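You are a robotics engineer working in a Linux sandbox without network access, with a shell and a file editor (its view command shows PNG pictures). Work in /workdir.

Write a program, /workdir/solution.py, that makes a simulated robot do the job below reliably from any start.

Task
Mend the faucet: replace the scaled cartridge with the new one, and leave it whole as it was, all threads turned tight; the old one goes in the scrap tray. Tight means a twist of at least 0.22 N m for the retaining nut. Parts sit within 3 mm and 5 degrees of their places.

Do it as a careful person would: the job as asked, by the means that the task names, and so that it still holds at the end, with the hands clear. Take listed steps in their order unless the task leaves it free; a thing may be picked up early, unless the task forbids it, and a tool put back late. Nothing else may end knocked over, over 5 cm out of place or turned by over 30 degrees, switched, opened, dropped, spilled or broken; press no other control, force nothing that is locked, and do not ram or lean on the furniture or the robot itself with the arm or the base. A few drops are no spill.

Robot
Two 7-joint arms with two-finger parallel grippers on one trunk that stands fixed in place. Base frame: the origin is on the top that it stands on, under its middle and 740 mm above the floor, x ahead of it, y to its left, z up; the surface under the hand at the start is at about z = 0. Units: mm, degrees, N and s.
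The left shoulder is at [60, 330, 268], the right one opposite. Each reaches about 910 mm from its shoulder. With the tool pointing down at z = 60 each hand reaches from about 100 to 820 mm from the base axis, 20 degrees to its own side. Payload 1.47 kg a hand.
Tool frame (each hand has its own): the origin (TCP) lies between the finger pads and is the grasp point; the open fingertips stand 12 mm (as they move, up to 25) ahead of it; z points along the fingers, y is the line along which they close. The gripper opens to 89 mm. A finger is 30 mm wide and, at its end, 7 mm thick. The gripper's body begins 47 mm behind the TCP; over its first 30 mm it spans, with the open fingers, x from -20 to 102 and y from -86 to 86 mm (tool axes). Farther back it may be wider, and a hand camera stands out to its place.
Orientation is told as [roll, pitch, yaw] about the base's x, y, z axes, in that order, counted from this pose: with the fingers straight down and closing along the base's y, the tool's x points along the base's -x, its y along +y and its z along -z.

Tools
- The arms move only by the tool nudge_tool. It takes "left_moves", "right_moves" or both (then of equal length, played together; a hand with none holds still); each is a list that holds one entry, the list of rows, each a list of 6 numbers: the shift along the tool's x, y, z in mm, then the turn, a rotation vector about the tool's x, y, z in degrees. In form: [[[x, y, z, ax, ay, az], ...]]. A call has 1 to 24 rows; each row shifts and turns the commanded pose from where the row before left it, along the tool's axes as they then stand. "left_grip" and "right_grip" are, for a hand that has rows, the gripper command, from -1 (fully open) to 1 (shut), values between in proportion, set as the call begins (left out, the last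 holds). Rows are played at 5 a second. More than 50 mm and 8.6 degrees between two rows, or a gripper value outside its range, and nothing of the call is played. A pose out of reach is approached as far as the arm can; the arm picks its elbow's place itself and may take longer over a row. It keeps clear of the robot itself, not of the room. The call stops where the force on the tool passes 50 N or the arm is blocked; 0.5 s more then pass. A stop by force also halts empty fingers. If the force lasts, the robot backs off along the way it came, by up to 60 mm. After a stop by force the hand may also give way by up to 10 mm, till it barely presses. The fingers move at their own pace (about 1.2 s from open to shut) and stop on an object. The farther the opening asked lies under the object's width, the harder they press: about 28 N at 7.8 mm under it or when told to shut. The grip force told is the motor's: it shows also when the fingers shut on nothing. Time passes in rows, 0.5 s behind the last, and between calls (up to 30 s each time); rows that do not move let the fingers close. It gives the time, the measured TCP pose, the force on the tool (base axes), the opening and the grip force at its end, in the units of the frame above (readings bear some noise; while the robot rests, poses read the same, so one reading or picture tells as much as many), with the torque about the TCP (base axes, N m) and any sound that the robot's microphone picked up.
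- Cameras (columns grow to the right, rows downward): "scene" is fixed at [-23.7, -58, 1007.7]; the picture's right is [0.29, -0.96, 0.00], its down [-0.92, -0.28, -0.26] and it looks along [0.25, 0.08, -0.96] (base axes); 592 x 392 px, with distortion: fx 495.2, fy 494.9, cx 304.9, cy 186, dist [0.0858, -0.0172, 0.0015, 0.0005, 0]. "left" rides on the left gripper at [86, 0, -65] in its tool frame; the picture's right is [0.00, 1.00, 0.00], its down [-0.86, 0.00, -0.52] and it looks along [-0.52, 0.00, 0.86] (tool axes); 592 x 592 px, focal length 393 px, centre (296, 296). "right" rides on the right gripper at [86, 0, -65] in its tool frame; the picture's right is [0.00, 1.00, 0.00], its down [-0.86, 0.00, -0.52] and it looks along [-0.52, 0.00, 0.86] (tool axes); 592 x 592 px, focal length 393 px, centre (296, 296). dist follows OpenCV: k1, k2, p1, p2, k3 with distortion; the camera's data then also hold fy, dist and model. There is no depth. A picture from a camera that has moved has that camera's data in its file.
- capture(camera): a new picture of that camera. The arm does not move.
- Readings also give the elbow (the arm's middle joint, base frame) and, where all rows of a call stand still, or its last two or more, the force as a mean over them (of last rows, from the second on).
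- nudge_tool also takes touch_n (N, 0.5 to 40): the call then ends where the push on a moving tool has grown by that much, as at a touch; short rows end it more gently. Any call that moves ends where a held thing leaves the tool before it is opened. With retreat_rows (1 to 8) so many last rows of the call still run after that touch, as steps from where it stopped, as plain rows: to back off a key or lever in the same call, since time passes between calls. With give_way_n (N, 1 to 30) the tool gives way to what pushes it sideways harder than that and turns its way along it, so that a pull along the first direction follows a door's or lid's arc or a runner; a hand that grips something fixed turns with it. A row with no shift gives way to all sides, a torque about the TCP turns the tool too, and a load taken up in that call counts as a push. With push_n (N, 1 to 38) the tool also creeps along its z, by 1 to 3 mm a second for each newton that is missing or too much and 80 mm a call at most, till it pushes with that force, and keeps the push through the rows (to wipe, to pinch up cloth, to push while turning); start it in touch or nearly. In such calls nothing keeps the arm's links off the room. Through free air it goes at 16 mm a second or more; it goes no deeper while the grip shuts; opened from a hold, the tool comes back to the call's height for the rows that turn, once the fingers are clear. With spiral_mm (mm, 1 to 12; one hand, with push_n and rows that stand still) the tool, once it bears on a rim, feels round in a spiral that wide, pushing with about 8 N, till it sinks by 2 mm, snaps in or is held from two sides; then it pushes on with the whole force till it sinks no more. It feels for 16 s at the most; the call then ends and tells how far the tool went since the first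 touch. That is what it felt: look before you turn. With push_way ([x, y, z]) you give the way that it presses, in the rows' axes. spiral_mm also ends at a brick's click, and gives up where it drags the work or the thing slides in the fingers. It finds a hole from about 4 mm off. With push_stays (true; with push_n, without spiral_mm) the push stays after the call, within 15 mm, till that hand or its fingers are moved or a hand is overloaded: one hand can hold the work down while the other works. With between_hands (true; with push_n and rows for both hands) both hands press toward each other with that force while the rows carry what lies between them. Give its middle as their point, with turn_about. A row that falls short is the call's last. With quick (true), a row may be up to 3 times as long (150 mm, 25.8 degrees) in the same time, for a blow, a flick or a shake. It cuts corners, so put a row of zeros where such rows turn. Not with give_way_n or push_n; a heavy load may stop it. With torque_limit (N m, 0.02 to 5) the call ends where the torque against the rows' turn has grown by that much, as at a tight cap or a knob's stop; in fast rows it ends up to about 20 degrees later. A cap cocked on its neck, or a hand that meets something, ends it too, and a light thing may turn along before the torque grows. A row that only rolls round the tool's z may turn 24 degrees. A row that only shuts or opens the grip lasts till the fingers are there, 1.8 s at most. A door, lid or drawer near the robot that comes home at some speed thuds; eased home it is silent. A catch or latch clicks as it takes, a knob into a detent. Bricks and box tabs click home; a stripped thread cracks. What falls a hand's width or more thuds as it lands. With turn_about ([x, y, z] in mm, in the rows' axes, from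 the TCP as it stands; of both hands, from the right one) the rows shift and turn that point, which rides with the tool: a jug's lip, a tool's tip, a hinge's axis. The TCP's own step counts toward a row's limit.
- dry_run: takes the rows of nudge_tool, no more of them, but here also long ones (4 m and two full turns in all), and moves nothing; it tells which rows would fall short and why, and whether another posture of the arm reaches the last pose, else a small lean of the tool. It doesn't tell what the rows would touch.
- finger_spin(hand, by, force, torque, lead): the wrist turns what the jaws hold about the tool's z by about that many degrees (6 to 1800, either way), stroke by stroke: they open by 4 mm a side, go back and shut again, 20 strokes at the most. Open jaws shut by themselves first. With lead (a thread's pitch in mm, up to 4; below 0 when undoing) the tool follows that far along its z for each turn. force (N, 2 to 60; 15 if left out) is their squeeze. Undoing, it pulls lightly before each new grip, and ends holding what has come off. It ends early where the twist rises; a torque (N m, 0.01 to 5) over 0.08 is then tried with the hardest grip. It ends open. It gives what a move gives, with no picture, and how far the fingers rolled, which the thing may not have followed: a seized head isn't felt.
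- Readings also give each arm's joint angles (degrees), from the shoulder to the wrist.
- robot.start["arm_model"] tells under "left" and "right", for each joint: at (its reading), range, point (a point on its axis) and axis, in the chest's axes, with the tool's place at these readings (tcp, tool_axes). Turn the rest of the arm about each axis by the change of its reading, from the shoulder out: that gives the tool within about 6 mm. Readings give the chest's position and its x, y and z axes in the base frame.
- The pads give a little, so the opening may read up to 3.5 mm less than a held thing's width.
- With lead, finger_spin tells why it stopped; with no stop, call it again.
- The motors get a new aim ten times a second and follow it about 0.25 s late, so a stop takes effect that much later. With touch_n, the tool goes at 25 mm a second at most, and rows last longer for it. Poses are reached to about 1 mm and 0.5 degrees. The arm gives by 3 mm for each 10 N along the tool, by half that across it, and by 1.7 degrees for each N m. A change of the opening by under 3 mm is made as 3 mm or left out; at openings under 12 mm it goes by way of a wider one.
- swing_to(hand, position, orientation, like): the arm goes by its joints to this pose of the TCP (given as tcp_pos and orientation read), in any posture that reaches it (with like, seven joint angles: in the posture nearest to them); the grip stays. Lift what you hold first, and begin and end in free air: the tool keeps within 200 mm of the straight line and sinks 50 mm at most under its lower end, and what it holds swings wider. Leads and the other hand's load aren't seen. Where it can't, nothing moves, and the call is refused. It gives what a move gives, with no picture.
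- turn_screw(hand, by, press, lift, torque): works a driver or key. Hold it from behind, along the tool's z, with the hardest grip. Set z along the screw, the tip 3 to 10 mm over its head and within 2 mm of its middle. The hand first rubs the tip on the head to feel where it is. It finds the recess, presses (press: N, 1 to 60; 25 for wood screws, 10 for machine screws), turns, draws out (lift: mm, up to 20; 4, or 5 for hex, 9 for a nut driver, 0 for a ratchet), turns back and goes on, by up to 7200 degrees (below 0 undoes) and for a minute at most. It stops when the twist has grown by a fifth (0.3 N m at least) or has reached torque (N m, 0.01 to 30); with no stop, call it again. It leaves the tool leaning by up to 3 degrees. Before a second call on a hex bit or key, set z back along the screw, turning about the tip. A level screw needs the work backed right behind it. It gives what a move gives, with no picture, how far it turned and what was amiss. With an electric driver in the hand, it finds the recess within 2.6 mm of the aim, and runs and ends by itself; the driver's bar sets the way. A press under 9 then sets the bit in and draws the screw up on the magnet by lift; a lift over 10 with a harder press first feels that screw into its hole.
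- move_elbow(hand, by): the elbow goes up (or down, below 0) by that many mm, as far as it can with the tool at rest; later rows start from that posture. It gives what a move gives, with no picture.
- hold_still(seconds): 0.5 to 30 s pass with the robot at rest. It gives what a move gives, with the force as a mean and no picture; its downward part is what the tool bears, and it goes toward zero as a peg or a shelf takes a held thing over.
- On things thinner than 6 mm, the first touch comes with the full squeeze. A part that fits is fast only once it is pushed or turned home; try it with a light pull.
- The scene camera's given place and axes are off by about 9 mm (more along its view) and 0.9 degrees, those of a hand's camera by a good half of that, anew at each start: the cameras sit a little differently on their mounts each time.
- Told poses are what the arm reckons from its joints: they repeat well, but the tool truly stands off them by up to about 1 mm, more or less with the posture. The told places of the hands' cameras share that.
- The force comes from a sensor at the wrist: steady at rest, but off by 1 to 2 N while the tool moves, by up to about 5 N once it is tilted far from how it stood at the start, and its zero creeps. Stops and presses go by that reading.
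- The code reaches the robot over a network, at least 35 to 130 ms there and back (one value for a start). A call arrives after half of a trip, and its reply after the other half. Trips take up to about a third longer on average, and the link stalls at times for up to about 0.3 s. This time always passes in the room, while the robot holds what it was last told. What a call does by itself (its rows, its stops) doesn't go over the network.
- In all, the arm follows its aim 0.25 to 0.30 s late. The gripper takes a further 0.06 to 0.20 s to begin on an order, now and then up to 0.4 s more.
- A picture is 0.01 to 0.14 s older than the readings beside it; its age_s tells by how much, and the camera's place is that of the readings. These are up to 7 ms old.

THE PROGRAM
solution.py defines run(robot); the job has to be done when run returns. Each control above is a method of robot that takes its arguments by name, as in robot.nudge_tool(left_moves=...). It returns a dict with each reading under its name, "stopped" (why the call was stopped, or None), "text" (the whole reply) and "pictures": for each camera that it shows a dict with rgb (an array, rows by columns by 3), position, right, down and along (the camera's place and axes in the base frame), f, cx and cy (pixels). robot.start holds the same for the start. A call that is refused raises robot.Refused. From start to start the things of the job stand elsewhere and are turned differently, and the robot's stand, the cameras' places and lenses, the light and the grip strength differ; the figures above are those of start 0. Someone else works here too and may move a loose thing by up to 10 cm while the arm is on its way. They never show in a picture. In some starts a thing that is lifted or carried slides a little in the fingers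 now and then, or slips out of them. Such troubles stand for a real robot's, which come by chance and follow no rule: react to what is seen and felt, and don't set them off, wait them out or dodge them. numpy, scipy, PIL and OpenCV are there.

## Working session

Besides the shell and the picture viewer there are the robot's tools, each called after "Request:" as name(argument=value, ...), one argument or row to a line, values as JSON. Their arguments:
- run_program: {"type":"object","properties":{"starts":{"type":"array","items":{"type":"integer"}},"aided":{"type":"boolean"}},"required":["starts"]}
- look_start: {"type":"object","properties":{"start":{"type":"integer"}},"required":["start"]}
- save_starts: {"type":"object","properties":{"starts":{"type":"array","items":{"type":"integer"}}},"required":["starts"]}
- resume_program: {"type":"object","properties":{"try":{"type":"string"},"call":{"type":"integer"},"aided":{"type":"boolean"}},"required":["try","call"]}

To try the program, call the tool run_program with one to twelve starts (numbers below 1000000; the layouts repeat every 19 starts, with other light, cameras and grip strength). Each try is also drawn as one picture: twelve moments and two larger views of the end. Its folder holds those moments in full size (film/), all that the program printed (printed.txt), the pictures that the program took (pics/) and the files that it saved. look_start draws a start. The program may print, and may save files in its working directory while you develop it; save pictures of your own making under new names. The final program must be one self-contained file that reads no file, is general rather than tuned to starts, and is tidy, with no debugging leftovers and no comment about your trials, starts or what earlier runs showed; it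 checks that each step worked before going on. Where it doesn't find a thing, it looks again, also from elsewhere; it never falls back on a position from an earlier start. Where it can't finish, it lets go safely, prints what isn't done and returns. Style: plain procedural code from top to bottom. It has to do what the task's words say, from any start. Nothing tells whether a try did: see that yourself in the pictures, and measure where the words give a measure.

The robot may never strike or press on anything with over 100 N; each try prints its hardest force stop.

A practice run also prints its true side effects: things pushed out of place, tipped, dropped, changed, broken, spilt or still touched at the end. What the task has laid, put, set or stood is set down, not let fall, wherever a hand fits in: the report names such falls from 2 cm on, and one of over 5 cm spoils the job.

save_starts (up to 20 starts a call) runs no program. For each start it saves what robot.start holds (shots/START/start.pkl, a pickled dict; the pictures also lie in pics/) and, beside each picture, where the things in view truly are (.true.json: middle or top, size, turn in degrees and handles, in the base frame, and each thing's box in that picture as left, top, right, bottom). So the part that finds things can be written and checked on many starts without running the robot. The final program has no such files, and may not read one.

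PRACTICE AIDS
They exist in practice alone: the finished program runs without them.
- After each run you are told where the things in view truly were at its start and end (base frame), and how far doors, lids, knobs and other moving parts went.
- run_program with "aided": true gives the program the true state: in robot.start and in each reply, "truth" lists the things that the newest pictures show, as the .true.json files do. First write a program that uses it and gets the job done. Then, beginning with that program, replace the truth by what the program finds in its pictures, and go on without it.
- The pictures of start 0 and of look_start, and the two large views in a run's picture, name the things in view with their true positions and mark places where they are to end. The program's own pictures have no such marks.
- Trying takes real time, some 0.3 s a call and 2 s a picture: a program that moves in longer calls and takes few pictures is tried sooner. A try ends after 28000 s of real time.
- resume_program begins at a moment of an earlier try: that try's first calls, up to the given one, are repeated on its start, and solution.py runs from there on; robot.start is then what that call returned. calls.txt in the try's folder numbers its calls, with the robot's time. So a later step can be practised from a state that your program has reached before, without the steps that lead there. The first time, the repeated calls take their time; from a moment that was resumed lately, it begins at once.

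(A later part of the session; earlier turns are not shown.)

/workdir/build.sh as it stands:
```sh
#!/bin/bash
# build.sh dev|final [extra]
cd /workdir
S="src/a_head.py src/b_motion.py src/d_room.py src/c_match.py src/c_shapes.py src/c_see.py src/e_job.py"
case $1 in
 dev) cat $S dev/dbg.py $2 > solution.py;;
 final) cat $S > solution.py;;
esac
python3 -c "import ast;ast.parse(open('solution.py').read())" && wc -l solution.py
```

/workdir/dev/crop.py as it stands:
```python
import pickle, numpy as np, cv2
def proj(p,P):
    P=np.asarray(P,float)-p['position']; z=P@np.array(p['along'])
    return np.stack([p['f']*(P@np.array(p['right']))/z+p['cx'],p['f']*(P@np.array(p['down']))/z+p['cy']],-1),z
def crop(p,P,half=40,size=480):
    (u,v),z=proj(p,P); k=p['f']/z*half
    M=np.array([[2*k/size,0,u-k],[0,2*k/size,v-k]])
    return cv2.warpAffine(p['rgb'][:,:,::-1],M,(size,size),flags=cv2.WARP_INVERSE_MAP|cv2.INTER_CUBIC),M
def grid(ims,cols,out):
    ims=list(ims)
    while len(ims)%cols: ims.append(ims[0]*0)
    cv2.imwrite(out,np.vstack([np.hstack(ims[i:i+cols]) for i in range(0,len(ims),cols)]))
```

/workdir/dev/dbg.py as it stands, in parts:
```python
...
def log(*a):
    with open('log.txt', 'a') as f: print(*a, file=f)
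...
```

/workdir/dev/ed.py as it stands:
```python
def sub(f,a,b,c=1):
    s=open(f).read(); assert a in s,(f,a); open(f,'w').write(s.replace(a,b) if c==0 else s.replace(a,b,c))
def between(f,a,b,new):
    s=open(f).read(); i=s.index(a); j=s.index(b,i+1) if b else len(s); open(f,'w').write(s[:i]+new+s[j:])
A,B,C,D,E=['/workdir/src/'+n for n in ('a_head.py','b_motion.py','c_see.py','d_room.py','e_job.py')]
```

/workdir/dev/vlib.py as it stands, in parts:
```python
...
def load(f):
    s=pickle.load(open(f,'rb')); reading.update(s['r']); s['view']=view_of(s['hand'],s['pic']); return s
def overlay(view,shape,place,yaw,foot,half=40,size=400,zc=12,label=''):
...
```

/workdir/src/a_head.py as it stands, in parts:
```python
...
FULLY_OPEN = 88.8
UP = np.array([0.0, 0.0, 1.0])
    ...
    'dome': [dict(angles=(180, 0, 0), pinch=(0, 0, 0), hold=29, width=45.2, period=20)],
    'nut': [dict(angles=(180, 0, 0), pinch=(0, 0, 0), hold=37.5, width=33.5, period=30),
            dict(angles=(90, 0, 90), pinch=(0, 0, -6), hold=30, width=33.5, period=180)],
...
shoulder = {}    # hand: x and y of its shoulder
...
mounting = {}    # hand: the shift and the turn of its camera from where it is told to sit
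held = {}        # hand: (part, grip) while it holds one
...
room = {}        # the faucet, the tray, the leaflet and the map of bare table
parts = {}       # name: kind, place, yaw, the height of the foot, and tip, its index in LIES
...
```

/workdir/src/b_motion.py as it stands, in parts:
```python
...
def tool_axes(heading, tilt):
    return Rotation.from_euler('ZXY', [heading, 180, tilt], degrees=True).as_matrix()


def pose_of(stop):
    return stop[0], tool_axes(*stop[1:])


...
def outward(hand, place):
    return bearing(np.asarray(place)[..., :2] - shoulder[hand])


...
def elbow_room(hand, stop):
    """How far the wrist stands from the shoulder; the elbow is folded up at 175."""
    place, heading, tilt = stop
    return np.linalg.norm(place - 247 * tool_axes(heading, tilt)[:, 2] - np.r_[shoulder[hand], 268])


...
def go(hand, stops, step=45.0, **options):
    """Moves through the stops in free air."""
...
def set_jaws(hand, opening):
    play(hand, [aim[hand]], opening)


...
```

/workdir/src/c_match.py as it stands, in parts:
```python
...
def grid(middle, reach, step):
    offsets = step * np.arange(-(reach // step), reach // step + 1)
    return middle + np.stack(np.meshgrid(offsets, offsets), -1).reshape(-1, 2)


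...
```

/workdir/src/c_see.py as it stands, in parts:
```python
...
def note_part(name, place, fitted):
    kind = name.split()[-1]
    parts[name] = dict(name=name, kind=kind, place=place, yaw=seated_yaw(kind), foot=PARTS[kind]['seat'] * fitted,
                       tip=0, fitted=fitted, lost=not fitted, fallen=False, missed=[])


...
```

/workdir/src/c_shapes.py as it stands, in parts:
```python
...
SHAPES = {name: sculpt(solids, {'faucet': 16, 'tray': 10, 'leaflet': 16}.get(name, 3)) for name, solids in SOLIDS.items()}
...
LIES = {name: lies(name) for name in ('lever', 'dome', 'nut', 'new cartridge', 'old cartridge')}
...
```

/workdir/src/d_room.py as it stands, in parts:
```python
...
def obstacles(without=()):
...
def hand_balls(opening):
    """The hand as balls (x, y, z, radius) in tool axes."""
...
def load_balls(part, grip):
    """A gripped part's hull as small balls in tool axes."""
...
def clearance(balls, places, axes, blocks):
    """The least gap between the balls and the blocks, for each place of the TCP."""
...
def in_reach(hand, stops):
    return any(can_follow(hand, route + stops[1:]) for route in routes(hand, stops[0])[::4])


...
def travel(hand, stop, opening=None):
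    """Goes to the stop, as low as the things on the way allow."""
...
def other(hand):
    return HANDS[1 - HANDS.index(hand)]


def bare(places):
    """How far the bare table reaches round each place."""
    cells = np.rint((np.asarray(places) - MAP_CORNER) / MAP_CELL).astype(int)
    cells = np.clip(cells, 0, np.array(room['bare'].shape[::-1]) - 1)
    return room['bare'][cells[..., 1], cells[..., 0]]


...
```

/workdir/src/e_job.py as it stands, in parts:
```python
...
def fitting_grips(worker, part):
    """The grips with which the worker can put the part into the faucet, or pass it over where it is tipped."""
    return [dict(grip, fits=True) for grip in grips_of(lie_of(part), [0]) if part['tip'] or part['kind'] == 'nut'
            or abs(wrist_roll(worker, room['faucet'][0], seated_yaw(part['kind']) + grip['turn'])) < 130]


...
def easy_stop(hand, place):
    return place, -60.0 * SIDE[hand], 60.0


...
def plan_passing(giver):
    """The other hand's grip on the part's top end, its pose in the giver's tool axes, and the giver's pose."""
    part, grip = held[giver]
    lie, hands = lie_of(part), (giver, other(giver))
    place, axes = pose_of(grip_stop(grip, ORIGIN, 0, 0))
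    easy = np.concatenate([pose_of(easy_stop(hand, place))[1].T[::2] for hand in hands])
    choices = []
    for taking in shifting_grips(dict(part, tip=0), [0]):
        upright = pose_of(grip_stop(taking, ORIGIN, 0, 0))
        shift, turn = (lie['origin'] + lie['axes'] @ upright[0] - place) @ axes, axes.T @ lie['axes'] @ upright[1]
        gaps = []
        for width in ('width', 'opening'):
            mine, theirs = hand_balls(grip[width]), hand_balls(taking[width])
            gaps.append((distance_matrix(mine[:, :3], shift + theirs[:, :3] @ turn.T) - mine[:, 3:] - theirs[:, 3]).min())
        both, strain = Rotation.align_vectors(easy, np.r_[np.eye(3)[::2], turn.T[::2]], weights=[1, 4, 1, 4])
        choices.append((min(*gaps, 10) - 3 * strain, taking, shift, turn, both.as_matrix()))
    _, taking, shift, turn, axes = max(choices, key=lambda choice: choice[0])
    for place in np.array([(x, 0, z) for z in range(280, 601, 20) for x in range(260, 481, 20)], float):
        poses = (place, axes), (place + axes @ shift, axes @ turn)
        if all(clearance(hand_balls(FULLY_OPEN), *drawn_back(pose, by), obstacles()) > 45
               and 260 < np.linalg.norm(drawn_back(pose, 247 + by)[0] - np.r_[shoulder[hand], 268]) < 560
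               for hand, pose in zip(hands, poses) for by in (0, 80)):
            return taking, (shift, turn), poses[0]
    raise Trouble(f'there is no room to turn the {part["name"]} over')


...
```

```bash
cd /workdir; cat > dev/p1.py <<'EOF'
exec(open('/workdir/dev/vlib.py').read())
s=load('runs/026_start137/p19_sight.pkl'); room.update(s['room'])
shoulder.update(left=np.array([60.,330]),right=np.array([60.,-330]))
for n in LIES: note_part(n, room['faucet'][0], True)
for name in ('lever','dome','nut','new cartridge'):
  for tip in range(1,len(LIES[name])):
    part=parts[name]; part['tip']=tip
    for giver in ('left','right'):
      for g in fitting_grips(giver,part)[:2]:
        held.clear(); held[giver]=part,g
        try: taking,(shift,turn),(place,axes)=plan_passing(giver)
        except Trouble as e: print(name,tip,giver,g['turn'],e); continue
        gaps=[(distance_matrix(hand_balls(g[w])[:, :3], shift + hand_balls(taking[w])[:, :3] @ turn.T) - hand_balls(g[w])[:, 3:] - hand_balls(taking[w])[:, 3]).min().round(1) for w in ('width','opening')]
        ang=[round(np.degrees(Rotation.from_matrix(pose_of(easy_stop(h,place))[1].T@a).magnitude())) for h,a in ((giver,axes),(other(giver),axes@turn))]
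        print(name,tip,giver[0],g['turn'],'take',taking['turn'],'gaps',*gaps,'shift',shift.round(),'at',place,'z',axes[:,2].round(1),(axes@turn)[:,2].round(1),ang)
    part['tip']=0
EOF
python3 dev/p1.py
```

```text
lever 1 l 0 take 0 gaps 24.1 24.6 shift [-52.   0.  29.] at [340.   0. 280.] z [-0. -1.  0.] [ 0.  1. -0.] [42, 42]
lever 1 l 180 take 180 gaps 24.1 24.6 shift [52. -0. 29.] at [320.   0. 280.] z [ 0. -1.  0.] [-0.  1. -0.] [42, 42]
lever 1 r 0 take 0 gaps 24.1 24.6 shift [-52.   0.  29.] at [340.   0. 280.] z [ 0.  1. -0.] [-0. -1.  0.] [42, 42]
lever 1 r 180 take 180 gaps 24.1 24.6 shift [52. -0. 29.] at [320.   0. 280.] z [-0.  1.  0.] [ 0. -1. -0.] [42, 42]
lever 2 l 0 take 0 gaps 11.9 7.9 shift [-57.  10.   7.] at [440.   0. 360.] z [ 0.6 -0.7 -0.4] [ 0.6  0.7 -0.4] [34, 42]
lever 2 l 180 take 0 gaps 11.9 7.9 shift [ 57. -10.   7.] at [400.   0. 320.] z [ 0.6 -0.7 -0.4] [ 0.4  0.7 -0.6] [132, 41]
lever 2 r 0 take 180 gaps 11.9 7.9 shift [-57.  10.   7.] at [380.   0. 320.] z [ 0.5  0.7 -0.5] [ 0.4 -0.7 -0.6] [131, 27]
lever 2 r 180 take 180 gaps 11.9 7.9 shift [ 57. -10.   7.] at [400.   0. 300.] z [ 0.5  0.7 -0.5] [ 0.6 -0.7 -0.4] [34, 27]
lever 3 l 0 take 180 gaps 11.9 7.9 shift [-57. -10.   7.] at [380.   0. 320.] z [ 0.5 -0.7 -0.5] [ 0.4  0.7 -0.6] [131, 27]
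lever 3 l 180 take 180 gaps 11.9 7.9 shift [57.  9.  7.] at [400.   0. 300.] z [ 0.5 -0.7 -0.5] [ 0.6  0.7 -0.4] [34, 27]
lever 3 r 0 take 0 gaps 11.9 7.9 shift [-57. -10.   7.] at [440.   0. 360.] z [ 0.6  0.7 -0.4] [ 0.6 -0.7 -0.4] [34, 42]
lever 3 r 180 take 0 gaps 11.9 7.9 shift [57.  9.  7.] at [400.   0. 320.] z [ 0.6  0.7 -0.4] [ 0.4 -0.7 -0.6] [132, 41]
dome 1 l 0 take 280 gaps 8.9 23.4 shift [ 0.  0. 37.] at [360.   0. 300.] z [ 0.1 -1.  -0. ] [-0.1  1.   0. ] [48, 65]
dome 1 l 20 take 260 gaps 8.9 23.4 shift [ 0.  0. 37.] at [360.   0. 300.] z [ 0.1 -1.  -0. ] [-0.1  1.   0. ] [48, 65]
dome 1 r 0 take 280 gaps 8.9 23.4 shift [ 0.  0. 37.] at [360.   0. 300.] z [-0.1  1.   0. ] [ 0.1 -1.  -0. ] [65, 48]
dome 1 r 20 take 260 gaps 8.9 23.4 shift [ 0.  0. 37.] at [360.   0. 300.] z [-0.1  1.   0. ] [ 0.1 -1.  -0. ] [65, 48]
nut 1 l 0 take 60 gaps 2.9 12.2 shift [-0.  0. 52.] at [340.   0. 300.] z [-0.1 -1.   0. ] [ 0.1  1.  -0. ] [58, 43]
nut 1 l 30 take 60 gaps 9.3 24.3 shift [-0. -0. 52.] at [360.   0. 300.] z [-0.1 -1.   0. ] [ 0.1  1.  -0. ] [68, 51]
nut 1 r 0 take 300 gaps 2.9 12.2 shift [ 0.  0. 52.] at [340.   0. 300.] z [-0.1  1.   0. ] [ 0.1 -1.  -0. ] [58, 43]
nut 1 r 30 take 60 gaps 9.3 24.3 shift [-0. -0. 52.] at [360.   0. 280.] z [ 0.1  1.  -0. ] [-0.1 -1.   0. ] [51, 68]
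nut 2 l 0 take 300 gaps 3.1 5.1 shift [42.  0. 13.] at [440.   0. 320.] z [ 0.6 -0.7 -0.4] [ 0.4  0.7 -0.6] [44, 88]
nut 2 l 180 take 0 gaps 7.3 16.8 shift [-42.  -0.  13.] at [440.   0. 320.] z [ 0.6 -0.7 -0.4] [ 0.6  0.7 -0.4] [119, 34]
nut 2 r 0 take 240 gaps 3.1 5.1 shift [42.  0. 13.] at [440.   0. 320.] z [ 0.6  0.7 -0.4] [ 0.4 -0.7 -0.6] [44, 88]
nut 2 r 180 take 180 gaps 7.3 16.8 shift [-42.  -0.  13.] at [420.   0. 340.] z [ 0.6  0.7 -0.4] [ 0.6 -0.7 -0.4] [119, 34]
new cartridge 1 l 0 take 135 gaps 6.8 9.6 shift [46.  0. 12.] at [360.   0. 280.] z [ 0.4 -0.7 -0.5] [ 0.3  0.7 -0.6] [41, 9]
new cartridge 1 l 180 take 90 gaps 10.8 19.2 shift [-46.   0.  12.] at [420.   0. 340.] z [ 0.6 -0.7 -0.4] [ 0.6  0.7 -0.4] [119, 34]
new cartridge 1 r 0 take 225 gaps 6.8 9.6 shift [46.  0. 12.] at [360.   0. 280.] z [ 0.4  0.7 -0.5] [ 0.3 -0.7 -0.6] [41, 9]
new cartridge 1 r 180 take 270 gaps 10.8 19.2 shift [-46.   0.  12.] at [420.   0. 340.] z [ 0.6  0.7 -0.4] [ 0.6 -0.7 -0.4] [119, 34]e_job:201: UserWarning: Optimal rotation is not uniquely or poorly defined for the given sets of vectors.
```

```bash
cd /workdir; python3 - <<'EOF'
exec(open('/workdir/dev/ed.py').read())
sub(A, "dict(angles=(180, 0, 0), pinch=(0, 0, 0), hold=37.5, width=33.5, period=30)", "dict(angles=(180, 0, 30), pinch=(0, 0, 0), hold=37.5, width=33.5, period=60)")
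sub(E, "weights=[1, 4, 1, 4]", "weights=[1, 4, 1.1, 4]")
EOF
cat > dev/chaos.py <<'EOF'

# practice only: lets parts fall on purpose
_lift = lift
_rng = []
_done = set()
def lift(hand):
    _lift(hand)
    part, grip = held[hand]
    if not _rng: _rng.append(np.random.default_rng(int(abs(mounting['left']).sum() * 1e6)))
    rng = _rng[0]
    if part['name'] in _done or part['name'] not in TUMBLE: return
    _done.add(part['name'])
    places = grid(room['faucet'][0], 300, 20); places = places[(bare(places) > 60) & (places[:, 0] > 150)]
    balls = np.r_[hand_balls(FULLY_OPEN), load_balls(part, grip)]
    for _ in range(3000):
        place = places[rng.integers(len(places))]; heading = outward(hand, place) + rng.uniform(-100, 100); tilt = rng.choice(TILTS)
        stop = np.r_[place, 105 + max(0, tilt - 90) * 3.5], heading, tilt
        if clearance(balls, stop[0], tool_axes(heading, tilt), obstacles()) > 25 and 250 < elbow_room(hand, stop) < 560 and in_reach(hand, [stop]):
            travel(hand, (stop[0] + 100 * UP, heading, tilt)); go(hand, [stop])
            log('   ## TUMBLE', part['name'], stop)
            set_jaws(hand, FULLY_OPEN)
    log('   ## NO TUMBLE')
EOF
cat > dev/t1.py <<'EOF'
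TUMBLE = ('lever', 'dome', 'nut', 'old cartridge', 'new cartridge'); TILTS = (70, 90, 110)
EOF
cat dev/chaos.py dev/t1.py > /tmp/extra.py; ./build.sh dev /tmp/extra.py
cat > dev/mem.sh <<'EOF'
#!/bin/bash
for i in $(seq 1 ${1:-200}); do echo "$(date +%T) $(free -m | awk '/Mem/{print $3}') $(ps -eo rss,comm --sort=-rss | head -14 | awk 'NR>1{printf "%d ", $1/1024}')"; sleep 5; done > /tmp/mem.log
EOF
chmod +x dev/mem.sh; nohup dev/mem.sh 200 >/dev/null 2>&1 &
```

```text
1483 solution.py
```

Request:
run_program(
  starts=[134,135,136,137,138,139,140,141,142,143,144,145],
  aided=true,
)

```text
start 134: the program ran to its end; ended at 417 s after 249 calls; force stops 0; side effects: none; picture: runs/028_start134/film.png
truly, at the start (base frame, mm): cartridge middle [18.0, 143.0, 37.0], turned 105.0 degrees; dome cover middle [203.0, 100.0, 97.0], turned -70.0 degrees; faucet lever middle [214.0, 69.0, 119.0], turned -70.0 degrees; faucet scrap top [216.0, -139.0, 4.0], turned -115.0 degrees; leaflet middle [501.0, 62.0, 133.0], turned -100.0 degrees; scrap tray middle [216.0, -139.0, 13.0], turned -115.0 degrees
truly, at the end (base frame, mm): cartridge middle [18.0, 143.0, 37.0], turned 105.0 degrees; retaining nut middle [299.0, 308.0, 17.0], turned 154.0 degrees; dome cover middle [341.0, 329.0, 9.0], turned -110.0 degrees; faucet lever middle [296.0, 259.0, 16.0], turned 121.0 degrees; scaled cartridge middle [202.0, 101.0, 83.0], turned -71.0 degrees; faucet scrap top [216.0, -139.0, 4.0], turned -115.0 degrees
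Beginning anew: the lever slipped from the fingers.
Beginning anew: the dome slipped from the fingers.
Beginning anew: the nut slipped from the fingers.
Giving up: no hand can get at the nut. Not done: unscrew the retaining nut; put the old cartridge into the tray; put the new cartridge in; screw the retaining nut tight; put the dome cover on; put the lever on

start 135: the program ran to its end; ended at 277 s after 151 calls; force stops 0; side effects: none; picture: runs/028_start135/film.png
truly, at the start (base frame, mm): cartridge middle [202.0, 329.0, 37.0], turned 22.0 degrees; dome cover middle [285.0, 210.0, 97.0], turned -115.0 degrees; faucet lever middle [271.0, 180.0, 119.0], turned -115.0 degrees; faucet scrap top [68.0, 135.0, 4.0], turned -158.0 degrees; leaflet middle [499.0, 65.0, 133.0], turned -144.0 degrees
truly, at the end (base frame, mm): cartridge middle [202.0, 329.0, 37.0], turned 22.0 degrees; retaining nut middle [285.0, 210.0, 91.0], turned -115.0 degrees; dome cover middle [285.0, 210.0, 97.0], turned -115.0 degrees; faucet lever middle [296.0, 523.0, 55.0], turned -59.0 degrees; scaled cartridge middle [285.0, 211.0, 83.0], turned -115.0 degrees; faucet scrap top [68.0, 135.0, 4.0], turned -158.0 degrees
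Beginning anew: the lever slipped from the fingers.
Beginning anew: the right arm is held up on its way.
Giving up: no hand can get at the lever. Not done: take the lever off; take the dome cover off; unscrew the retaining nut; put the old cartridge into the tray; put the new cartridge in; screw the retaining nut tight; put the dome cover on; put the lever on

start 136: the program ran to its end; ended at 364 s after 329 calls; force stops 0; side effects: none; picture: runs/028_start136/film.png
truly, at the start (base frame, mm): cartridge middle [83.0, -133.0, 37.0], turned -65.0 degrees; dome cover middle [285.0, -210.0, 97.0], turned -25.0 degrees; faucet lever middle [315.0, -224.0, 119.0], turned -25.0 degrees; faucet scrap top [372.0, -443.0, 4.0], turned -9.0 degrees; leaflet middle [605.0, -34.0, 133.0], turned -41.0 degrees; scrap tray middle [372.0, -443.0, 13.0], turned -9.0 degrees
truly, at the end (base frame, mm): cartridge middle [83.0, -133.0, 37.0], turned -65.0 degrees; retaining nut middle [285.0, -210.0, 91.0], turned -25.0 degrees; dome cover middle [220.0, -468.0, 9.0], turned -160.0 degrees; faucet lever middle [421.0, -138.0, 12.0], turned 20.0 degrees; scaled cartridge middle [284.0, -209.0, 83.0], turned -25.0 degrees; faucet scrap top [372.0, -443.0, 4.0], turned -9.0 degrees
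Beginning anew: the lever slipped from the fingers.
Beginning anew: the dome slipped from the fingers.
Giving up: the dome can not be pinned down. Not done: take the dome cover off; unscrew the retaining nut; put the old cartridge into the tray; put the new cartridge in; screw the retaining nut tight; put the dome cover on; put the lever on

start 137: the program ran to its end; ended at 422 s after 330 calls; force stops 0; side effects: none; picture: runs/028_start137/film.png
truly, at the start (base frame, mm): cartridge middle [147.0, 125.0, 37.0], turned 109.0 degrees; dome cover middle [253.0, -150.0, 97.0], turned -70.0 degrees; faucet lever middle [264.0, -182.0, 119.0], turned -70.0 degrees; leaflet middle [472.0, -172.0, 133.0], turned -86.0 degrees; scrap tray middle [191.0, -440.0, 13.0], turned -106.0 degrees
truly, at the end (base frame, mm): cartridge middle [147.0, 125.0, 37.0], turned 109.0 degrees; retaining nut middle [279.0, -469.0, 11.0], turned 64.0 degrees; dome cover middle [283.0, 164.0, 9.0], turned -17.0 degrees; faucet lever middle [254.0, 27.0, 12.0], turned 60.0 degrees; scaled cartridge middle [252.0, -149.0, 83.0], turned -69.0 degrees; faucet scrap top [191.0, -440.0, 4.0], turned -106.0 degrees
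Beginning anew: the lever slipped from the fingers.
Beginning anew: the dome slipped from the fingers.
Beginning anew: the right arm is held up on its way.
Giving up: it found no way there; nothing moved. Not done: unscrew the retaining nut; put the old cartridge into the tray; put the new cartridge in; screw the retaining nut tight; put the dome cover on; put the lever on

start 138: the program ran to its end; ended at 278 s after 208 calls; force stops 0; side effects: none; picture: runs/028_start138/film.png
truly, at the start (base frame, mm): cartridge middle [213.0, 253.0, 37.0], turned 46.0 degrees; dome cover middle [203.0, 100.0, 97.0], turned -70.0 degrees; faucet lever middle [214.0, 68.0, 119.0], turned -70.0 degrees; faucet scrap top [138.0, -85.0, 4.0], turned -93.0 degrees; leaflet middle [505.0, 179.0, 133.0], turned -101.0 degrees
truly, at the end (base frame, mm): cartridge middle [213.0, 253.0, 37.0], turned 46.0 degrees; retaining nut middle [203.0, 100.0, 91.0], turned -70.0 degrees; dome cover middle [169.0, 485.0, 24.0], turned -83.0 degrees; faucet lever middle [334.0, 271.0, 12.0], turned 40.0 degrees; scaled cartridge middle [203.0, 101.0, 83.0], turned -70.0 degrees; faucet scrap top [138.0, -85.0, 4.0], turned -93.0 degrees
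Beginning anew: the lever slipped from the fingers.
Beginning anew: the dome slipped from the fingers.
Giving up: the dome is not to be found. Not done: take the dome cover off; unscrew the retaining nut; put the old cartridge into the tray; put the new cartridge in; screw the retaining nut tight; put the dome cover on; put the lever on

start 139: the program ran to its end; ended at 859 s after 511 calls; force stops 0; side effects: faucet cartridge was dropped, not set down; faucet worn was dropped, not set down; picture: runs/028_start139/film.png
truly, at the start (base frame, mm): cartridge middle [121.0, -156.0, 37.0], turned 85.0 degrees; dome cover middle [285.0, -210.0, 97.0], turned -25.0 degrees; faucet lever middle [315.0, -224.0, 119.0], turned -25.0 degrees; faucet scrap top [355.0, -416.0, 4.0], turned -39.0 degrees; scrap tray middle [355.0, -416.0, 13.0], turned -39.0 degrees; leaflet middle [492.0, 16.0, 133.0], turned -57.0 degrees
truly, at the end (base frame, mm): cartridge middle [322.0, -68.0, 37.0], turned -12.0 degrees; retaining nut middle [512.0, -315.0, 17.0], turned 93.0 degrees; dome cover middle [270.0, -17.0, 9.0], turned 25.0 degrees; faucet lever middle [264.0, -530.0, 12.0], turned -102.0 degrees; scaled cartridge middle [358.0, -412.0, 20.0], turned -130.0 degrees; faucet scrap top [356.0, -416.0, 4.0], turned -39.0 degrees; leaflet middle [492.0, 16.0, 133.0], turned -57.0 degrees
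Beginning anew: the lever slipped from the fingers.
Beginning anew: the dome slipped from the fingers.
Beginning anew: the nut slipped from the fingers.
Beginning anew: the old cartridge slipped from the fingers.
Beginning anew: the new cartridge slipped from the fingers.
Beginning anew: the left arm is held up on its way.
Giving up: the left arm is held up on its way. Not done: put the new cartridge in; screw the retaining nut tight; put the dome cover on; put the lever on
The left hand could not be lifted away.

start 140: the program ran to its end; ended at 767 s after 521 calls; force stops 0; side effects: none; picture: runs/028_start140/film.png
truly, at the start (base frame, mm): cartridge middle [96.0, -53.0, 37.0], turned 73.0 degrees; dome cover middle [214.0, -139.0, 97.0], turned -25.0 degrees; faucet lever middle [245.0, -153.0, 119.0], turned -25.0 degrees; faucet scrap top [377.0, -358.0, 4.0], turned -30.0 degrees; leaflet middle [443.0, -47.0, 133.0], turned -61.0 degrees; scrap tray middle [377.0, -358.0, 13.0], turned -30.0 degrees
truly, at the end (base frame, mm): cartridge middle [330.0, -234.0, 19.0], turned 99.0 degrees; retaining nut middle [515.0, -424.0, 17.0], turned -60.0 degrees; dome cover middle [166.0, 54.0, 9.0], turned 37.0 degrees; faucet lever middle [315.0, -476.0, 12.0], turned -40.0 degrees; scaled cartridge middle [372.0, -389.0, 20.0], turned 170.0 degrees; faucet scrap top [369.0, -391.0, 4.0], turned -16.0 degrees
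Beginning anew: the lever slipped from the fingers.
Beginning anew: the dome slipped from the fingers.
Beginning anew: the nut slipped from the fingers.
Beginning anew: the old cartridge slipped from the fingers.
Beginning anew: the left arm is held up on its way.
Beginning anew: the new cartridge slipped from the fingers.
Giving up: no hand can get at the new cartridge. Not done: put the new cartridge in; screw the retaining nut tight; put the dome cover on; put the lever on

start 141: the program ran to its end; ended at 119 s after 70 calls; force stops 0; side effects: none; picture: runs/028_start141/film.png
truly, at the start (base frame, mm): cartridge middle [42.0, 103.0, 37.0], turned 54.0 degrees; dome cover middle [214.0, -139.0, 97.0], turned -25.0 degrees; faucet lever middle [245.0, -153.0, 119.0], turned -25.0 degrees; faucet scrap top [353.0, -282.0, 4.0], turned -10.0 degrees; leaflet middle [363.0, 20.0, 133.0], turned -42.0 degrees; scrap tray middle [353.0, -282.0, 13.0], turned -10.0 degrees
truly, at the end (base frame, mm): cartridge middle [42.0, 103.0, 37.0], turned 54.0 degrees; dome cover middle [214.0, -139.0, 97.0], turned -25.0 degrees; faucet lever middle [443.0, -314.0, 16.0], turned 99.0 degrees; scaled cartridge middle [213.0, -139.0, 83.0], turned -25.0 degrees; faucet scrap top [353.0, -282.0, 4.0], turned -10.0 degrees
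Beginning anew: the lever slipped from the fingers.
Giving up: no hand can get at the lever. Not done: take the lever off; take the dome cover off; unscrew the retaining nut; put the old cartridge into the tray; put the new cartridge in; screw the retaining nut tight; put the dome cover on; put the lever on

start 142: the program ran to its end; ended at 1954 s after 1375 calls; force stops 0; side effects: none; picture: runs/028_start142/film.png
truly, at the start (base frame, mm): cartridge middle [160.0, -72.0, 37.0], turned 158.0 degrees; dome cover middle [285.0, -210.0, 97.0], turned -25.0 degrees; faucet lever middle [315.0, -224.0, 119.0], turned -25.0 degrees; faucet scrap top [387.0, -368.0, 4.0], turned -51.0 degrees; leaflet middle [540.0, -91.0, 133.0], turned -48.0 degrees; scrap tray middle [387.0, -368.0, 13.0], turned -51.0 degrees
truly, at the end (base frame, mm): cartridge middle [284.0, -210.0, 83.0], turned -24.0 degrees; retaining nut middle [301.0, 91.0, 17.0], turned -72.0 degrees; dome cover middle [240.0, -30.0, 9.0], turned 20.0 degrees; faucet lever middle [269.0, -425.0, 16.0], turned 161.0 degrees; scaled cartridge middle [387.0, -362.0, 23.0], turned -51.0 degrees; faucet scrap top [391.0, -363.0, 4.0], turned -48.0 degrees
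Beginning anew: the lever slipped from the fingers.
Beginning anew: the right arm is held up on its way.
Beginning anew: the nut slipped from the fingers.
Beginning anew: the old cartridge slipped from the fingers.
Beginning anew: the new cartridge slipped from the fingers.
Beginning anew: the new cartridge slipped from the fingers.
Beginning anew: the nut slipped from the fingers.
Beginning anew: the nut slipped from the fingers.
Beginning anew: the nut slipped from the fingers.
Beginning anew: the nut slipped from the fingers.
Beginning anew: the nut slipped from the fingers.
Giving up: the nut does not get to its place. Not done: screw the retaining nut tight; put the dome cover on; put the lever on

start 143: the program ran to its end; ended at 406 s after 266 calls; force stops 0; side effects: none; picture: runs/028_start143/film.png
truly, at the start (base frame, mm): cartridge middle [235.0, -342.0, 37.0], turned -104.0 degrees; dome cover middle [285.0, -210.0, 97.0], turned -25.0 degrees; faucet lever middle [315.0, -224.0, 119.0], turned -25.0 degrees; faucet scrap top [425.0, -464.0, 4.0], turned -58.0 degrees; leaflet middle [454.0, -28.0, 133.0], turned -37.0 degrees; scrap tray middle [425.0, -464.0, 13.0], turned -58.0 degrees
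truly, at the end (base frame, mm): cartridge middle [235.0, -342.0, 37.0], turned -104.0 degrees; retaining nut middle [217.0, -439.0, 11.0], turned -13.0 degrees; dome cover middle [539.0, -318.0, 9.0], turned -90.0 degrees; faucet lever middle [291.0, -447.0, 12.0], turned 81.0 degrees; scaled cartridge middle [284.0, -210.0, 83.0], turned -25.0 degrees; faucet scrap top [425.0, -464.0, 4.0], turned -58.0 degrees
Beginning anew: the lever slipped from the fingers.
Beginning anew: the dome slipped from the fingers.
Beginning anew: the nut slipped from the fingers.
Beginning anew: the right arm is held up on its way.
Giving up: the nut can not be pinned down. Not done: unscrew the retaining nut; put the old cartridge into the tray; put the new cartridge in; screw the retaining nut tight; put the dome cover on; put the lever on

start 144: the program ran to its end; ended at 775 s after 489 calls; force stops 0; side effects: none; picture: runs/028_start144/film.png
truly, at the start (base frame, mm): cartridge middle [79.0, 70.0, 37.0], turned 79.0 degrees; faucet lever middle [245.0, -153.0, 119.0], turned -25.0 degrees; faucet scrap top [397.0, -349.0, 4.0], turned -18.0 degrees; leaflet middle [367.0, 31.0, 133.0], turned -44.0 degrees; scrap tray middle [397.0, -349.0, 13.0], turned -18.0 degrees
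truly, at the end (base frame, mm): cartridge middle [213.0, -139.0, 83.0], turned -25.0 degrees; retaining nut middle [118.0, 20.0, 17.0], turned 163.0 degrees; dome cover middle [501.0, -229.0, 9.0], turned 82.0 degrees; faucet lever middle [267.0, -431.0, 12.0], turned 131.0 degrees; scaled cartridge middle [409.0, -349.0, 23.0], turned 70.0 degrees; faucet scrap top [398.0, -348.0, 4.0], turned -17.0 degrees
Beginning anew: the lever slipped from the fingers.
Beginning anew: the dome slipped from the fingers.
Beginning anew: the nut slipped from the fingers.
Beginning anew: the old cartridge slipped from the fingers.
Beginning anew: the new cartridge slipped from the fingers.
Beginning anew: the left arm is held up on its way.
Giving up: the left arm is held up on its way. Not done: screw the retaining nut tight; put the dome cover on; put the lever on

start 145: the program ran to its end; ended at 1331 s after 1132 calls; force stops 0; side effects: none; picture: runs/028_start145/film.png
truly, at the start (base frame, mm): cartridge middle [234.0, 259.0, 37.0], turned 58.0 degrees; dome cover middle [203.0, 100.0, 97.0], turned -70.0 degrees; faucet lever middle [214.0, 68.0, 119.0], turned -70.0 degrees; faucet scrap top [222.0, -186.0, 4.0], turned -121.0 degrees; leaflet middle [552.0, 48.0, 133.0], turned -86.0 degrees
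truly, at the end (base frame, mm): dome cover middle [203.0, 100.0, 97.0], turned 54.0 degrees; faucet lever middle [214.0, 68.0, 119.0], turned -72.0 degrees; scaled cartridge middle [222.0, -185.0, 20.0], turned 50.0 degrees; faucet scrap top [222.0, -186.0, 4.0], turned -121.0 degrees
Beginning anew: the lever slipped from the fingers.
Beginning anew: the dome slipped from the fingers.
Beginning anew: the nut slipped from the fingers.
Beginning anew: the old cartridge slipped from the fingers.
Beginning anew: the new cartridge slipped from the fingers.
The nut is turned with 0.48 N m.
The faucet is mended.
```

```bash
cd /workdir; sort -k2 -n -r /tmp/mem.log | head -3; cat > dev/finds.py <<'EOF'
import sys,glob,re,ast
TN = {'lever': 'faucet lever', 'dome': 'dome cover', 'nut': 'retaining nut', 'old cartridge': 'scaled cartridge', 'new cartridge': 'cartridge'}
for d in sorted(glob.glob(f'runs/{sys.argv[1]}_start*')):
    T={}; last=None; sc=''; snaps=[]
    for l in open(d+'/log.txt'):
        m=re.match(r'\d+ +snap (\d+) (\w+) (\[.*\])?',l)
        if m:
            snaps.append(m[1])
            if m[3]:
                for o in ast.literal_eval(m[3]): T[o[0]]=o[1:]
        if '## best_score' in l: sc=l.split()[2]
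        m=re.match(r' +## find (\w+) (\[.*\])',l)
        if m:
            p=ast.literal_eval(m[2])[0]; t=T.get(TN[p[0]])
            key=(p[0],m[1],p[4],round(p[1][0]/5),round(p[1][1]/5))
            if key!=last: print(d[-3:],'p'+snaps[-1],m[1][0],sc,p[0][:5],p[1],p[2],int(p[3]),'tip',p[4],'| true',t)
            last=key
EOF
python3 dev/finds.py 028
```

```text
12:54:58 2218 233 224 218 214 212 205 205 196 196 186 184 157 25 
12:54:53 2179 224 224 223 214 214 212 196 196 196 185 184 157 25 
12:55:18 2155 224 215 215 215 212 212 205 186 184 182 158 157 25 
134 p13 T 0.37 lever [306.5, 385.3] 107 0 tip 1 | true ([293.0, 419.0], -13.0, 108.0, 88)
134 p18 T 0.49 lever [304.4, 387.0] 106 0 tip 3 | true ([293.0, 419.0], -13.0, 108.0, 88)
134 p22 T 0.71 dome [422.9, 502.9] 290 0 tip 0 | true ([421.0, 503.0], 0.0, -100.0, 0)
134 p28 T 0.65 nut [301.4, 308.6] 62 0 tip 2 | true ([299.0, 308.0], -9.0, 154.0, 95)
135 p13 F 0.31 lever [304.8, 510.6] 245 0 tip 0 | true ([296.0, 523.0], 0.0, -59.0, 90)
135 p27 T 0.56 lever [272.8, 168.1] 239 19 tip 2 | true ([296.0, 523.0], 0.0, -59.0, 90)
135 p30 T 0.35 lever [123.1, 120.9] 99 0 tip 1 | true ([296.0, 523.0], 0.0, -59.0, 90)
136 p13 T 0.52 lever [397.1, -94.6] 12 0 tip 1 | true ([430.0, -89.0], 0.0, 11.0, 180)
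136 p16 T 0.45 dome [217.8, -466.5] 335 0 tip 1 | true ([220.0, -468.0], 0.0, -160.0, 180)
136 p20 T 0.51 dome [221.8, -468.7] 335 0 tip 1 | true ([220.0, -468.0], 0.0, -160.0, 180)
137 p12 T 0.49 lever [258.4, 216.0] 124 0 tip 1 | true ([239.0, 244.0], 0.0, 125.0, 0)
137 p16 T 0.44 dome [285.8, 131.4] 290 0 tip 1 | true ([286.0, 132.0], 0.0, -27.0, 180)
138 p13 T 0.58 lever [336.7, 219.4] 242 0 tip 0 | true ([321.0, 190.0], 0.0, -119.0, 0)
138 p17 F 0.14 dome [281.9, 278.1] 290 0 tip 0 | true ([169.0, 485.0], -6.0, -83.0, 90)
138 p23 T 0.4 dome [-53.4, 0.3] 290 0 tip 0 | true ([169.0, 485.0], -6.0, -83.0, 90)
138 p23 F 0.4 dome [-53.4, 0.3] 290 0 tip 0 | true ([169.0, 485.0], -6.0, -83.0, 90)
139 p13 T 0.63 lever [172.6, -461.7] 240 0 tip 0 | true ([155.0, -490.0], 0.0, -121.0, 0)
139 p17 T 0.41 dome [279.5, 5.5] 335 0 tip 1 | true ([279.0, 6.0], 0.0, -40.0, 180)
139 p31 T 0.67 nut [505.4, -311.3] 244 0 tip 2 | true ([506.0, -309.0], -9.0, -22.0, 95)
139 p35 T 0.44 old c [588.7, -224.0] 45 0 tip 1 | true ([588.0, -222.0], -9.0, -46.0, 90)
139 p39 T 0.34 old c [631.9, -256.0] 60 0 tip 1 | true ([631.0, -254.0], -9.0, -30.0, 90)
139 p44 T 0.58 new c [121.8, -155.9] 513 0 tip 0 | true ([121.0, -156.0], 0.0, 85.0, 0)
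139 p48 T 0.67 new c [397.0, -140.7] 58 0 tip 1 | true ([395.0, -139.0], -2.0, -32.0, 90)
139 p52 T 0.69 new c [181.9, -77.8] 20 0 tip 1 | true ([180.0, -76.0], -3.0, -70.0, 90)
140 p13 T 0.68 lever [364.7, -276.4] 331 0 tip 1 | true ([394.0, -292.0], 0.0, -30.0, 180)
140 p17 T 0.42 dome [236.0, -349.7] 335 0 tip 1 | true ([236.0, -351.0], 0.0, -27.0, 180)
140 p25 T 0.48 dome [235.7, -354.4] 335 0 tip 1 | true ([236.0, -351.0], 0.0, -27.0, 180)
140 p35 T 0.36 nut [206.3, -432.0] 2 0 tip 2 | true ([203.0, -430.0], -9.0, -3.0, 95)
140 p39 T 0.63 nut [203.0, -434.7] 270 0 tip 2 | true ([203.0, -432.0], -9.0, -2.0, 95)
140 p43 F 0.31 old c [494.4, -419.3] 515 0 tip 0 | true ([510.0, -377.0], -9.0, -79.0, 90)
140 p48 T 0.48 old c [510.0, -379.6] 192 0 tip 1 | true ([510.0, -377.0], -9.0, -79.0, 90)
140 p52 T 0.42 old c [560.9, -337.4] 181 0 tip 1 | true ([561.0, -335.0], -9.0, -90.0, 90)
140 p69 T 0.58 new c [96.5, -52.1] 514 0 tip 0 | true ([96.0, -53.0], 0.0, 73.0, 0)
140 p73 T 0.63 new c [329.6, -234.9] 9 0 tip 1 | true ([330.0, -234.0], -7.0, 99.0, 90)
141 p13 T 0.62 lever [447.4, -347.0] 99 0 tip 3 | true ([443.0, -314.0], -13.0, 99.0, 88)
142 p13 T 0.35 lever [309.2, -472.0] 162 0 tip 1 | true ([279.0, -458.0], -13.0, 157.0, 88)
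142 p17 T 0.43 lever [310.2, -471.7] 157 0 tip 3 | true ([279.0, -458.0], -13.0, 157.0, 88)
142 p22 T 0.72 nut [389.4, -466.3] 50 0 tip 1 | true ([389.0, -467.0], 0.0, -72.0, 180)
142 p28 T 0.48 old c [235.2, -470.2] 94 0 tip 1 | true ([235.0, -470.0], -6.0, -174.0, 90)
142 p34 T 0.52 new c [157.9, -71.9] 516 0 tip 0 | true ([160.0, -72.0], 0.0, 158.0, 0)
142 p38 T 0.58 new c [206.7, -320.6] 212 0 tip 1 | true ([207.0, -319.0], -9.0, -59.0, 90)
142 p42 T 0.61 new c [241.8, 74.6] 199 0 tip 1 | true ([243.0, 76.0], -9.0, -70.0, 90)
142 p46 T 0.66 new c [312.2, 68.0] 196 0 tip 1 | true ([312.0, 69.0], -7.0, -73.0, 90)
142 p50 T 0.68 new c [254.3, 90.8] 241 0 tip 1 | true ([253.0, 91.0], -8.0, -29.0, 90)
142 p57 T 0.61 new c [271.5, 106.1] 80 0 tip 1 | true ([270.0, 107.0], -9.0, -10.0, 90)
142 p61 T 0.52 new c [254.0, 71.5] 75 0 tip 0 | true ([255.0, 74.0], 0.0, -68.0, 0)
142 p65 T 0.72 nut [362.1, -540.7] 14 0 tip 1 | true ([362.0, -540.0], 0.0, 18.0, 180)
142 p69 T 0.7 nut [363.3, -539.3] 27 0 tip 1 | true ([363.0, -539.0], 0.0, 26.0, 180)
142 p73 T 0.7 nut [360.3, -539.5] 22 0 tip 1 | true ([360.0, -539.0], 0.0, 18.0, 180)
142 p85 T 0.7 nut [297.0, 86.2] 65 0 tip 1 | true ([296.0, 86.0], 0.0, 124.0, 180)
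142 p89 T 0.72 nut [273.1, 89.2] 22 0 tip 1 | true ([273.0, 89.0], 0.0, 80.0, 180)
142 p93 T 0.71 nut [271.2, 89.6] 2 0 tip 1 | true ([271.0, 90.0], 0.0, 121.0, 180)
142 p102 T 0.71 nut [272.6, 87.8] -6 0 tip 1 | true ([272.0, 88.0], 0.0, 116.0, 180)
142 p106 T 0.72 nut [272.1, 90.2] 19 0 tip 1 | true ([271.0, 90.0], 0.0, 78.0, 180)
142 p110 T 0.5 nut [345.6, -89.9] 39 0 tip 2 | true ([346.0, -89.0], -9.0, -53.0, 95)
143 p13 T 0.68 lever [258.1, -420.7] 78 0 tip 0 | true ([266.0, -387.0], 0.0, 79.0, 0)
143 p17 T 0.36 dome [281.4, -390.5] 336 0 tip 1 | true ([288.0, -394.0], -2.0, -132.0, 126)
143 p23 T 0.7 nut [216.6, -439.0] -13 0 tip 1 | true ([217.0, -439.0], 0.0, -13.0, 180)
144 p13 T 0.62 lever [263.7, -306.9] 68 0 tip 0 | true ([276.0, -277.0], 0.0, 68.0, 0)
144 p17 T 0.72 dome [475.1, -202.9] 335 0 tip 0 | true ([475.0, -204.0], 0.0, 58.0, 0)
144 p23 T 0.46 nut [274.9, -338.8] 216 0 tip 2 | true ([274.0, -342.0], -7.0, -63.0, 81)
144 p27 T 0.43 old c [244.7, -364.0] 222 0 tip 1 | true ([245.0, -366.0], -6.0, 131.0, 90)
144 p32 T 0.57 new c [78.9, 72.4] 516 0 tip 0 | true ([79.0, 70.0], 0.0, 79.0, 0)
144 p36 T 0.56 new c [241.9, -482.6] 258 0 tip 0 | true ([242.0, -483.0], 0.0, -89.0, 0)
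144 p40 T 0.54 new c [321.1, -257.5] -210 0 tip 0 | true ([319.0, -258.0], 0.0, -30.0, 0)
144 p44 T 0.5 nut [379.9, -496.9] 332 0 tip 2 | true ([378.0, -498.0], -7.0, -127.0, 81)
145 p13 T 0.7 lever [327.1, 98.3] 259 0 tip 0 | true ([320.0, 66.0], 0.0, -102.0, 0)
145 p17 T 0.37 dome [257.2, 208.5] 290 0 tip 1 | true ([259.0, 201.0], -3.0, 165.0, 142)
145 p23 T 0.73 nut [262.4, 352.6] 62 0 tip 1 | true ([262.0, 353.0], 0.0, 5.0, 180)
145 p29 T 0.47 old c [271.4, 257.7] 110 0 tip 1 | true ([270.0, 258.0], -9.0, 21.0, 90)
145 p33 T 0.38 old c [338.9, -35.2] 118 0 tip 1 | true ([338.0, -35.0], -9.0, 30.0, 90)
145 p38 T 0.51 new c [234.6, 259.1] 470 0 tip 0 | true ([233.0, 259.0], 0.0, 58.0, 0)
145 p42 T 0.72 new c [240.3, 368.0] 266 0 tip 1 | true ([241.0, 369.0], -2.0, 176.0, 90)
145 p46 T 0.68 new c [185.6, 324.3] 235 0 tip 1 | true ([186.0, 324.0], 0.0, 146.0, 90)
145 p50 T 0.69 new c [293.9, 447.6] 220 0 tip 1 | true ([294.0, 448.0], -2.0, 130.0, 90)
145 p54 T 0.57 new c [352.4, -49.9] -10 0 tip 0 | true ([352.0, -49.0], 0.0, -89.0, 0)
145 p58 T 0.7 nut [323.9, 354.5] 0 0 tip 1 | true ([323.0, 356.0], 0.0, 2.0, 180)
145 p62 T 0.73 nut [354.2, -64.9] 0 0 tip 0 | true ([354.0, -66.0], 0.0, 150.0, 0)
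145 p66 T 0.48 dome [332.4, 222.6] -120 0 tip 1 | true ([332.0, 222.0], 0.0, 115.0, 180)
145 p70 T 0.67 dome [353.9, -81.4] -120 0 tip 0 | true ([354.0, -82.0], 0.0, 4.0, 0)
145 p74 T 0.47 lever [339.9, 97.9] 318 0 tip 0 | true ([365.0, 77.0], 0.0, -41.0, 0)
```

```bash
cd /workdir; cat > dev/v10.py <<'EOF'
exec(open('/workdir/dev/vlib.py').read())
rows=[]
for run,ps,name,place,yaw,tip in eval(sys.argv[1]):
    row=[]
    for p in ps:
        s=load(glob.glob(f'runs/{run}/p{p:02d}_*.pkl')[0]); mounting.update(s['mounting'])
        h=60 if name=='lever' else 40
        row.append(overlay(s['view'],LIES[name][tip]['shape'],np.array(place),yaw,0,half=h,size=260,label=f'{run[-3:]} p{p} {name}') if len(sys.argv)>2 else overlay(s['view'],SHAPES['screw'],np.array(place),yaw,0,half=h,size=260,label=f'{run[-3:]} p{p} {name}'))
    rows.append(np.hstack(row))
rows+= [np.zeros_like(rows[0])]*(len(rows)%2)
cv2.imwrite('/tmp/v.png',np.vstack([np.hstack(rows[i:i+2]) for i in range(0,len(rows),2)]))
EOF
python3 dev/v10.py "[('028_start140',(11,12,13),'lever',(364.7,-276.4),331,1),('028_start137',(11,12,13),'lever',(258.4,216),124,1),('028_start141',(11,12,13),'lever',(447.4,-347),99,3),('028_start134',(11,12,13),'lever',(304.4,387),106,3),('028_start139',(15,16,17),'dome',(279.5,5.5),0,1),('028_start145',(64,65,66),'dome',(332.4,222.6),0,1),('028_start144',(15,16,17),'dome',(475,-203),0,0),('028_start145',(21,22,23),'nut',(262.4,352.6),62,1),('028_start134',(26,27,28),'nut',(301.4,308.6),62,2),('028_start144',(21,22,23),'nut',(274.9,-338.8),216,2)]"
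```

```text
(no output)
```

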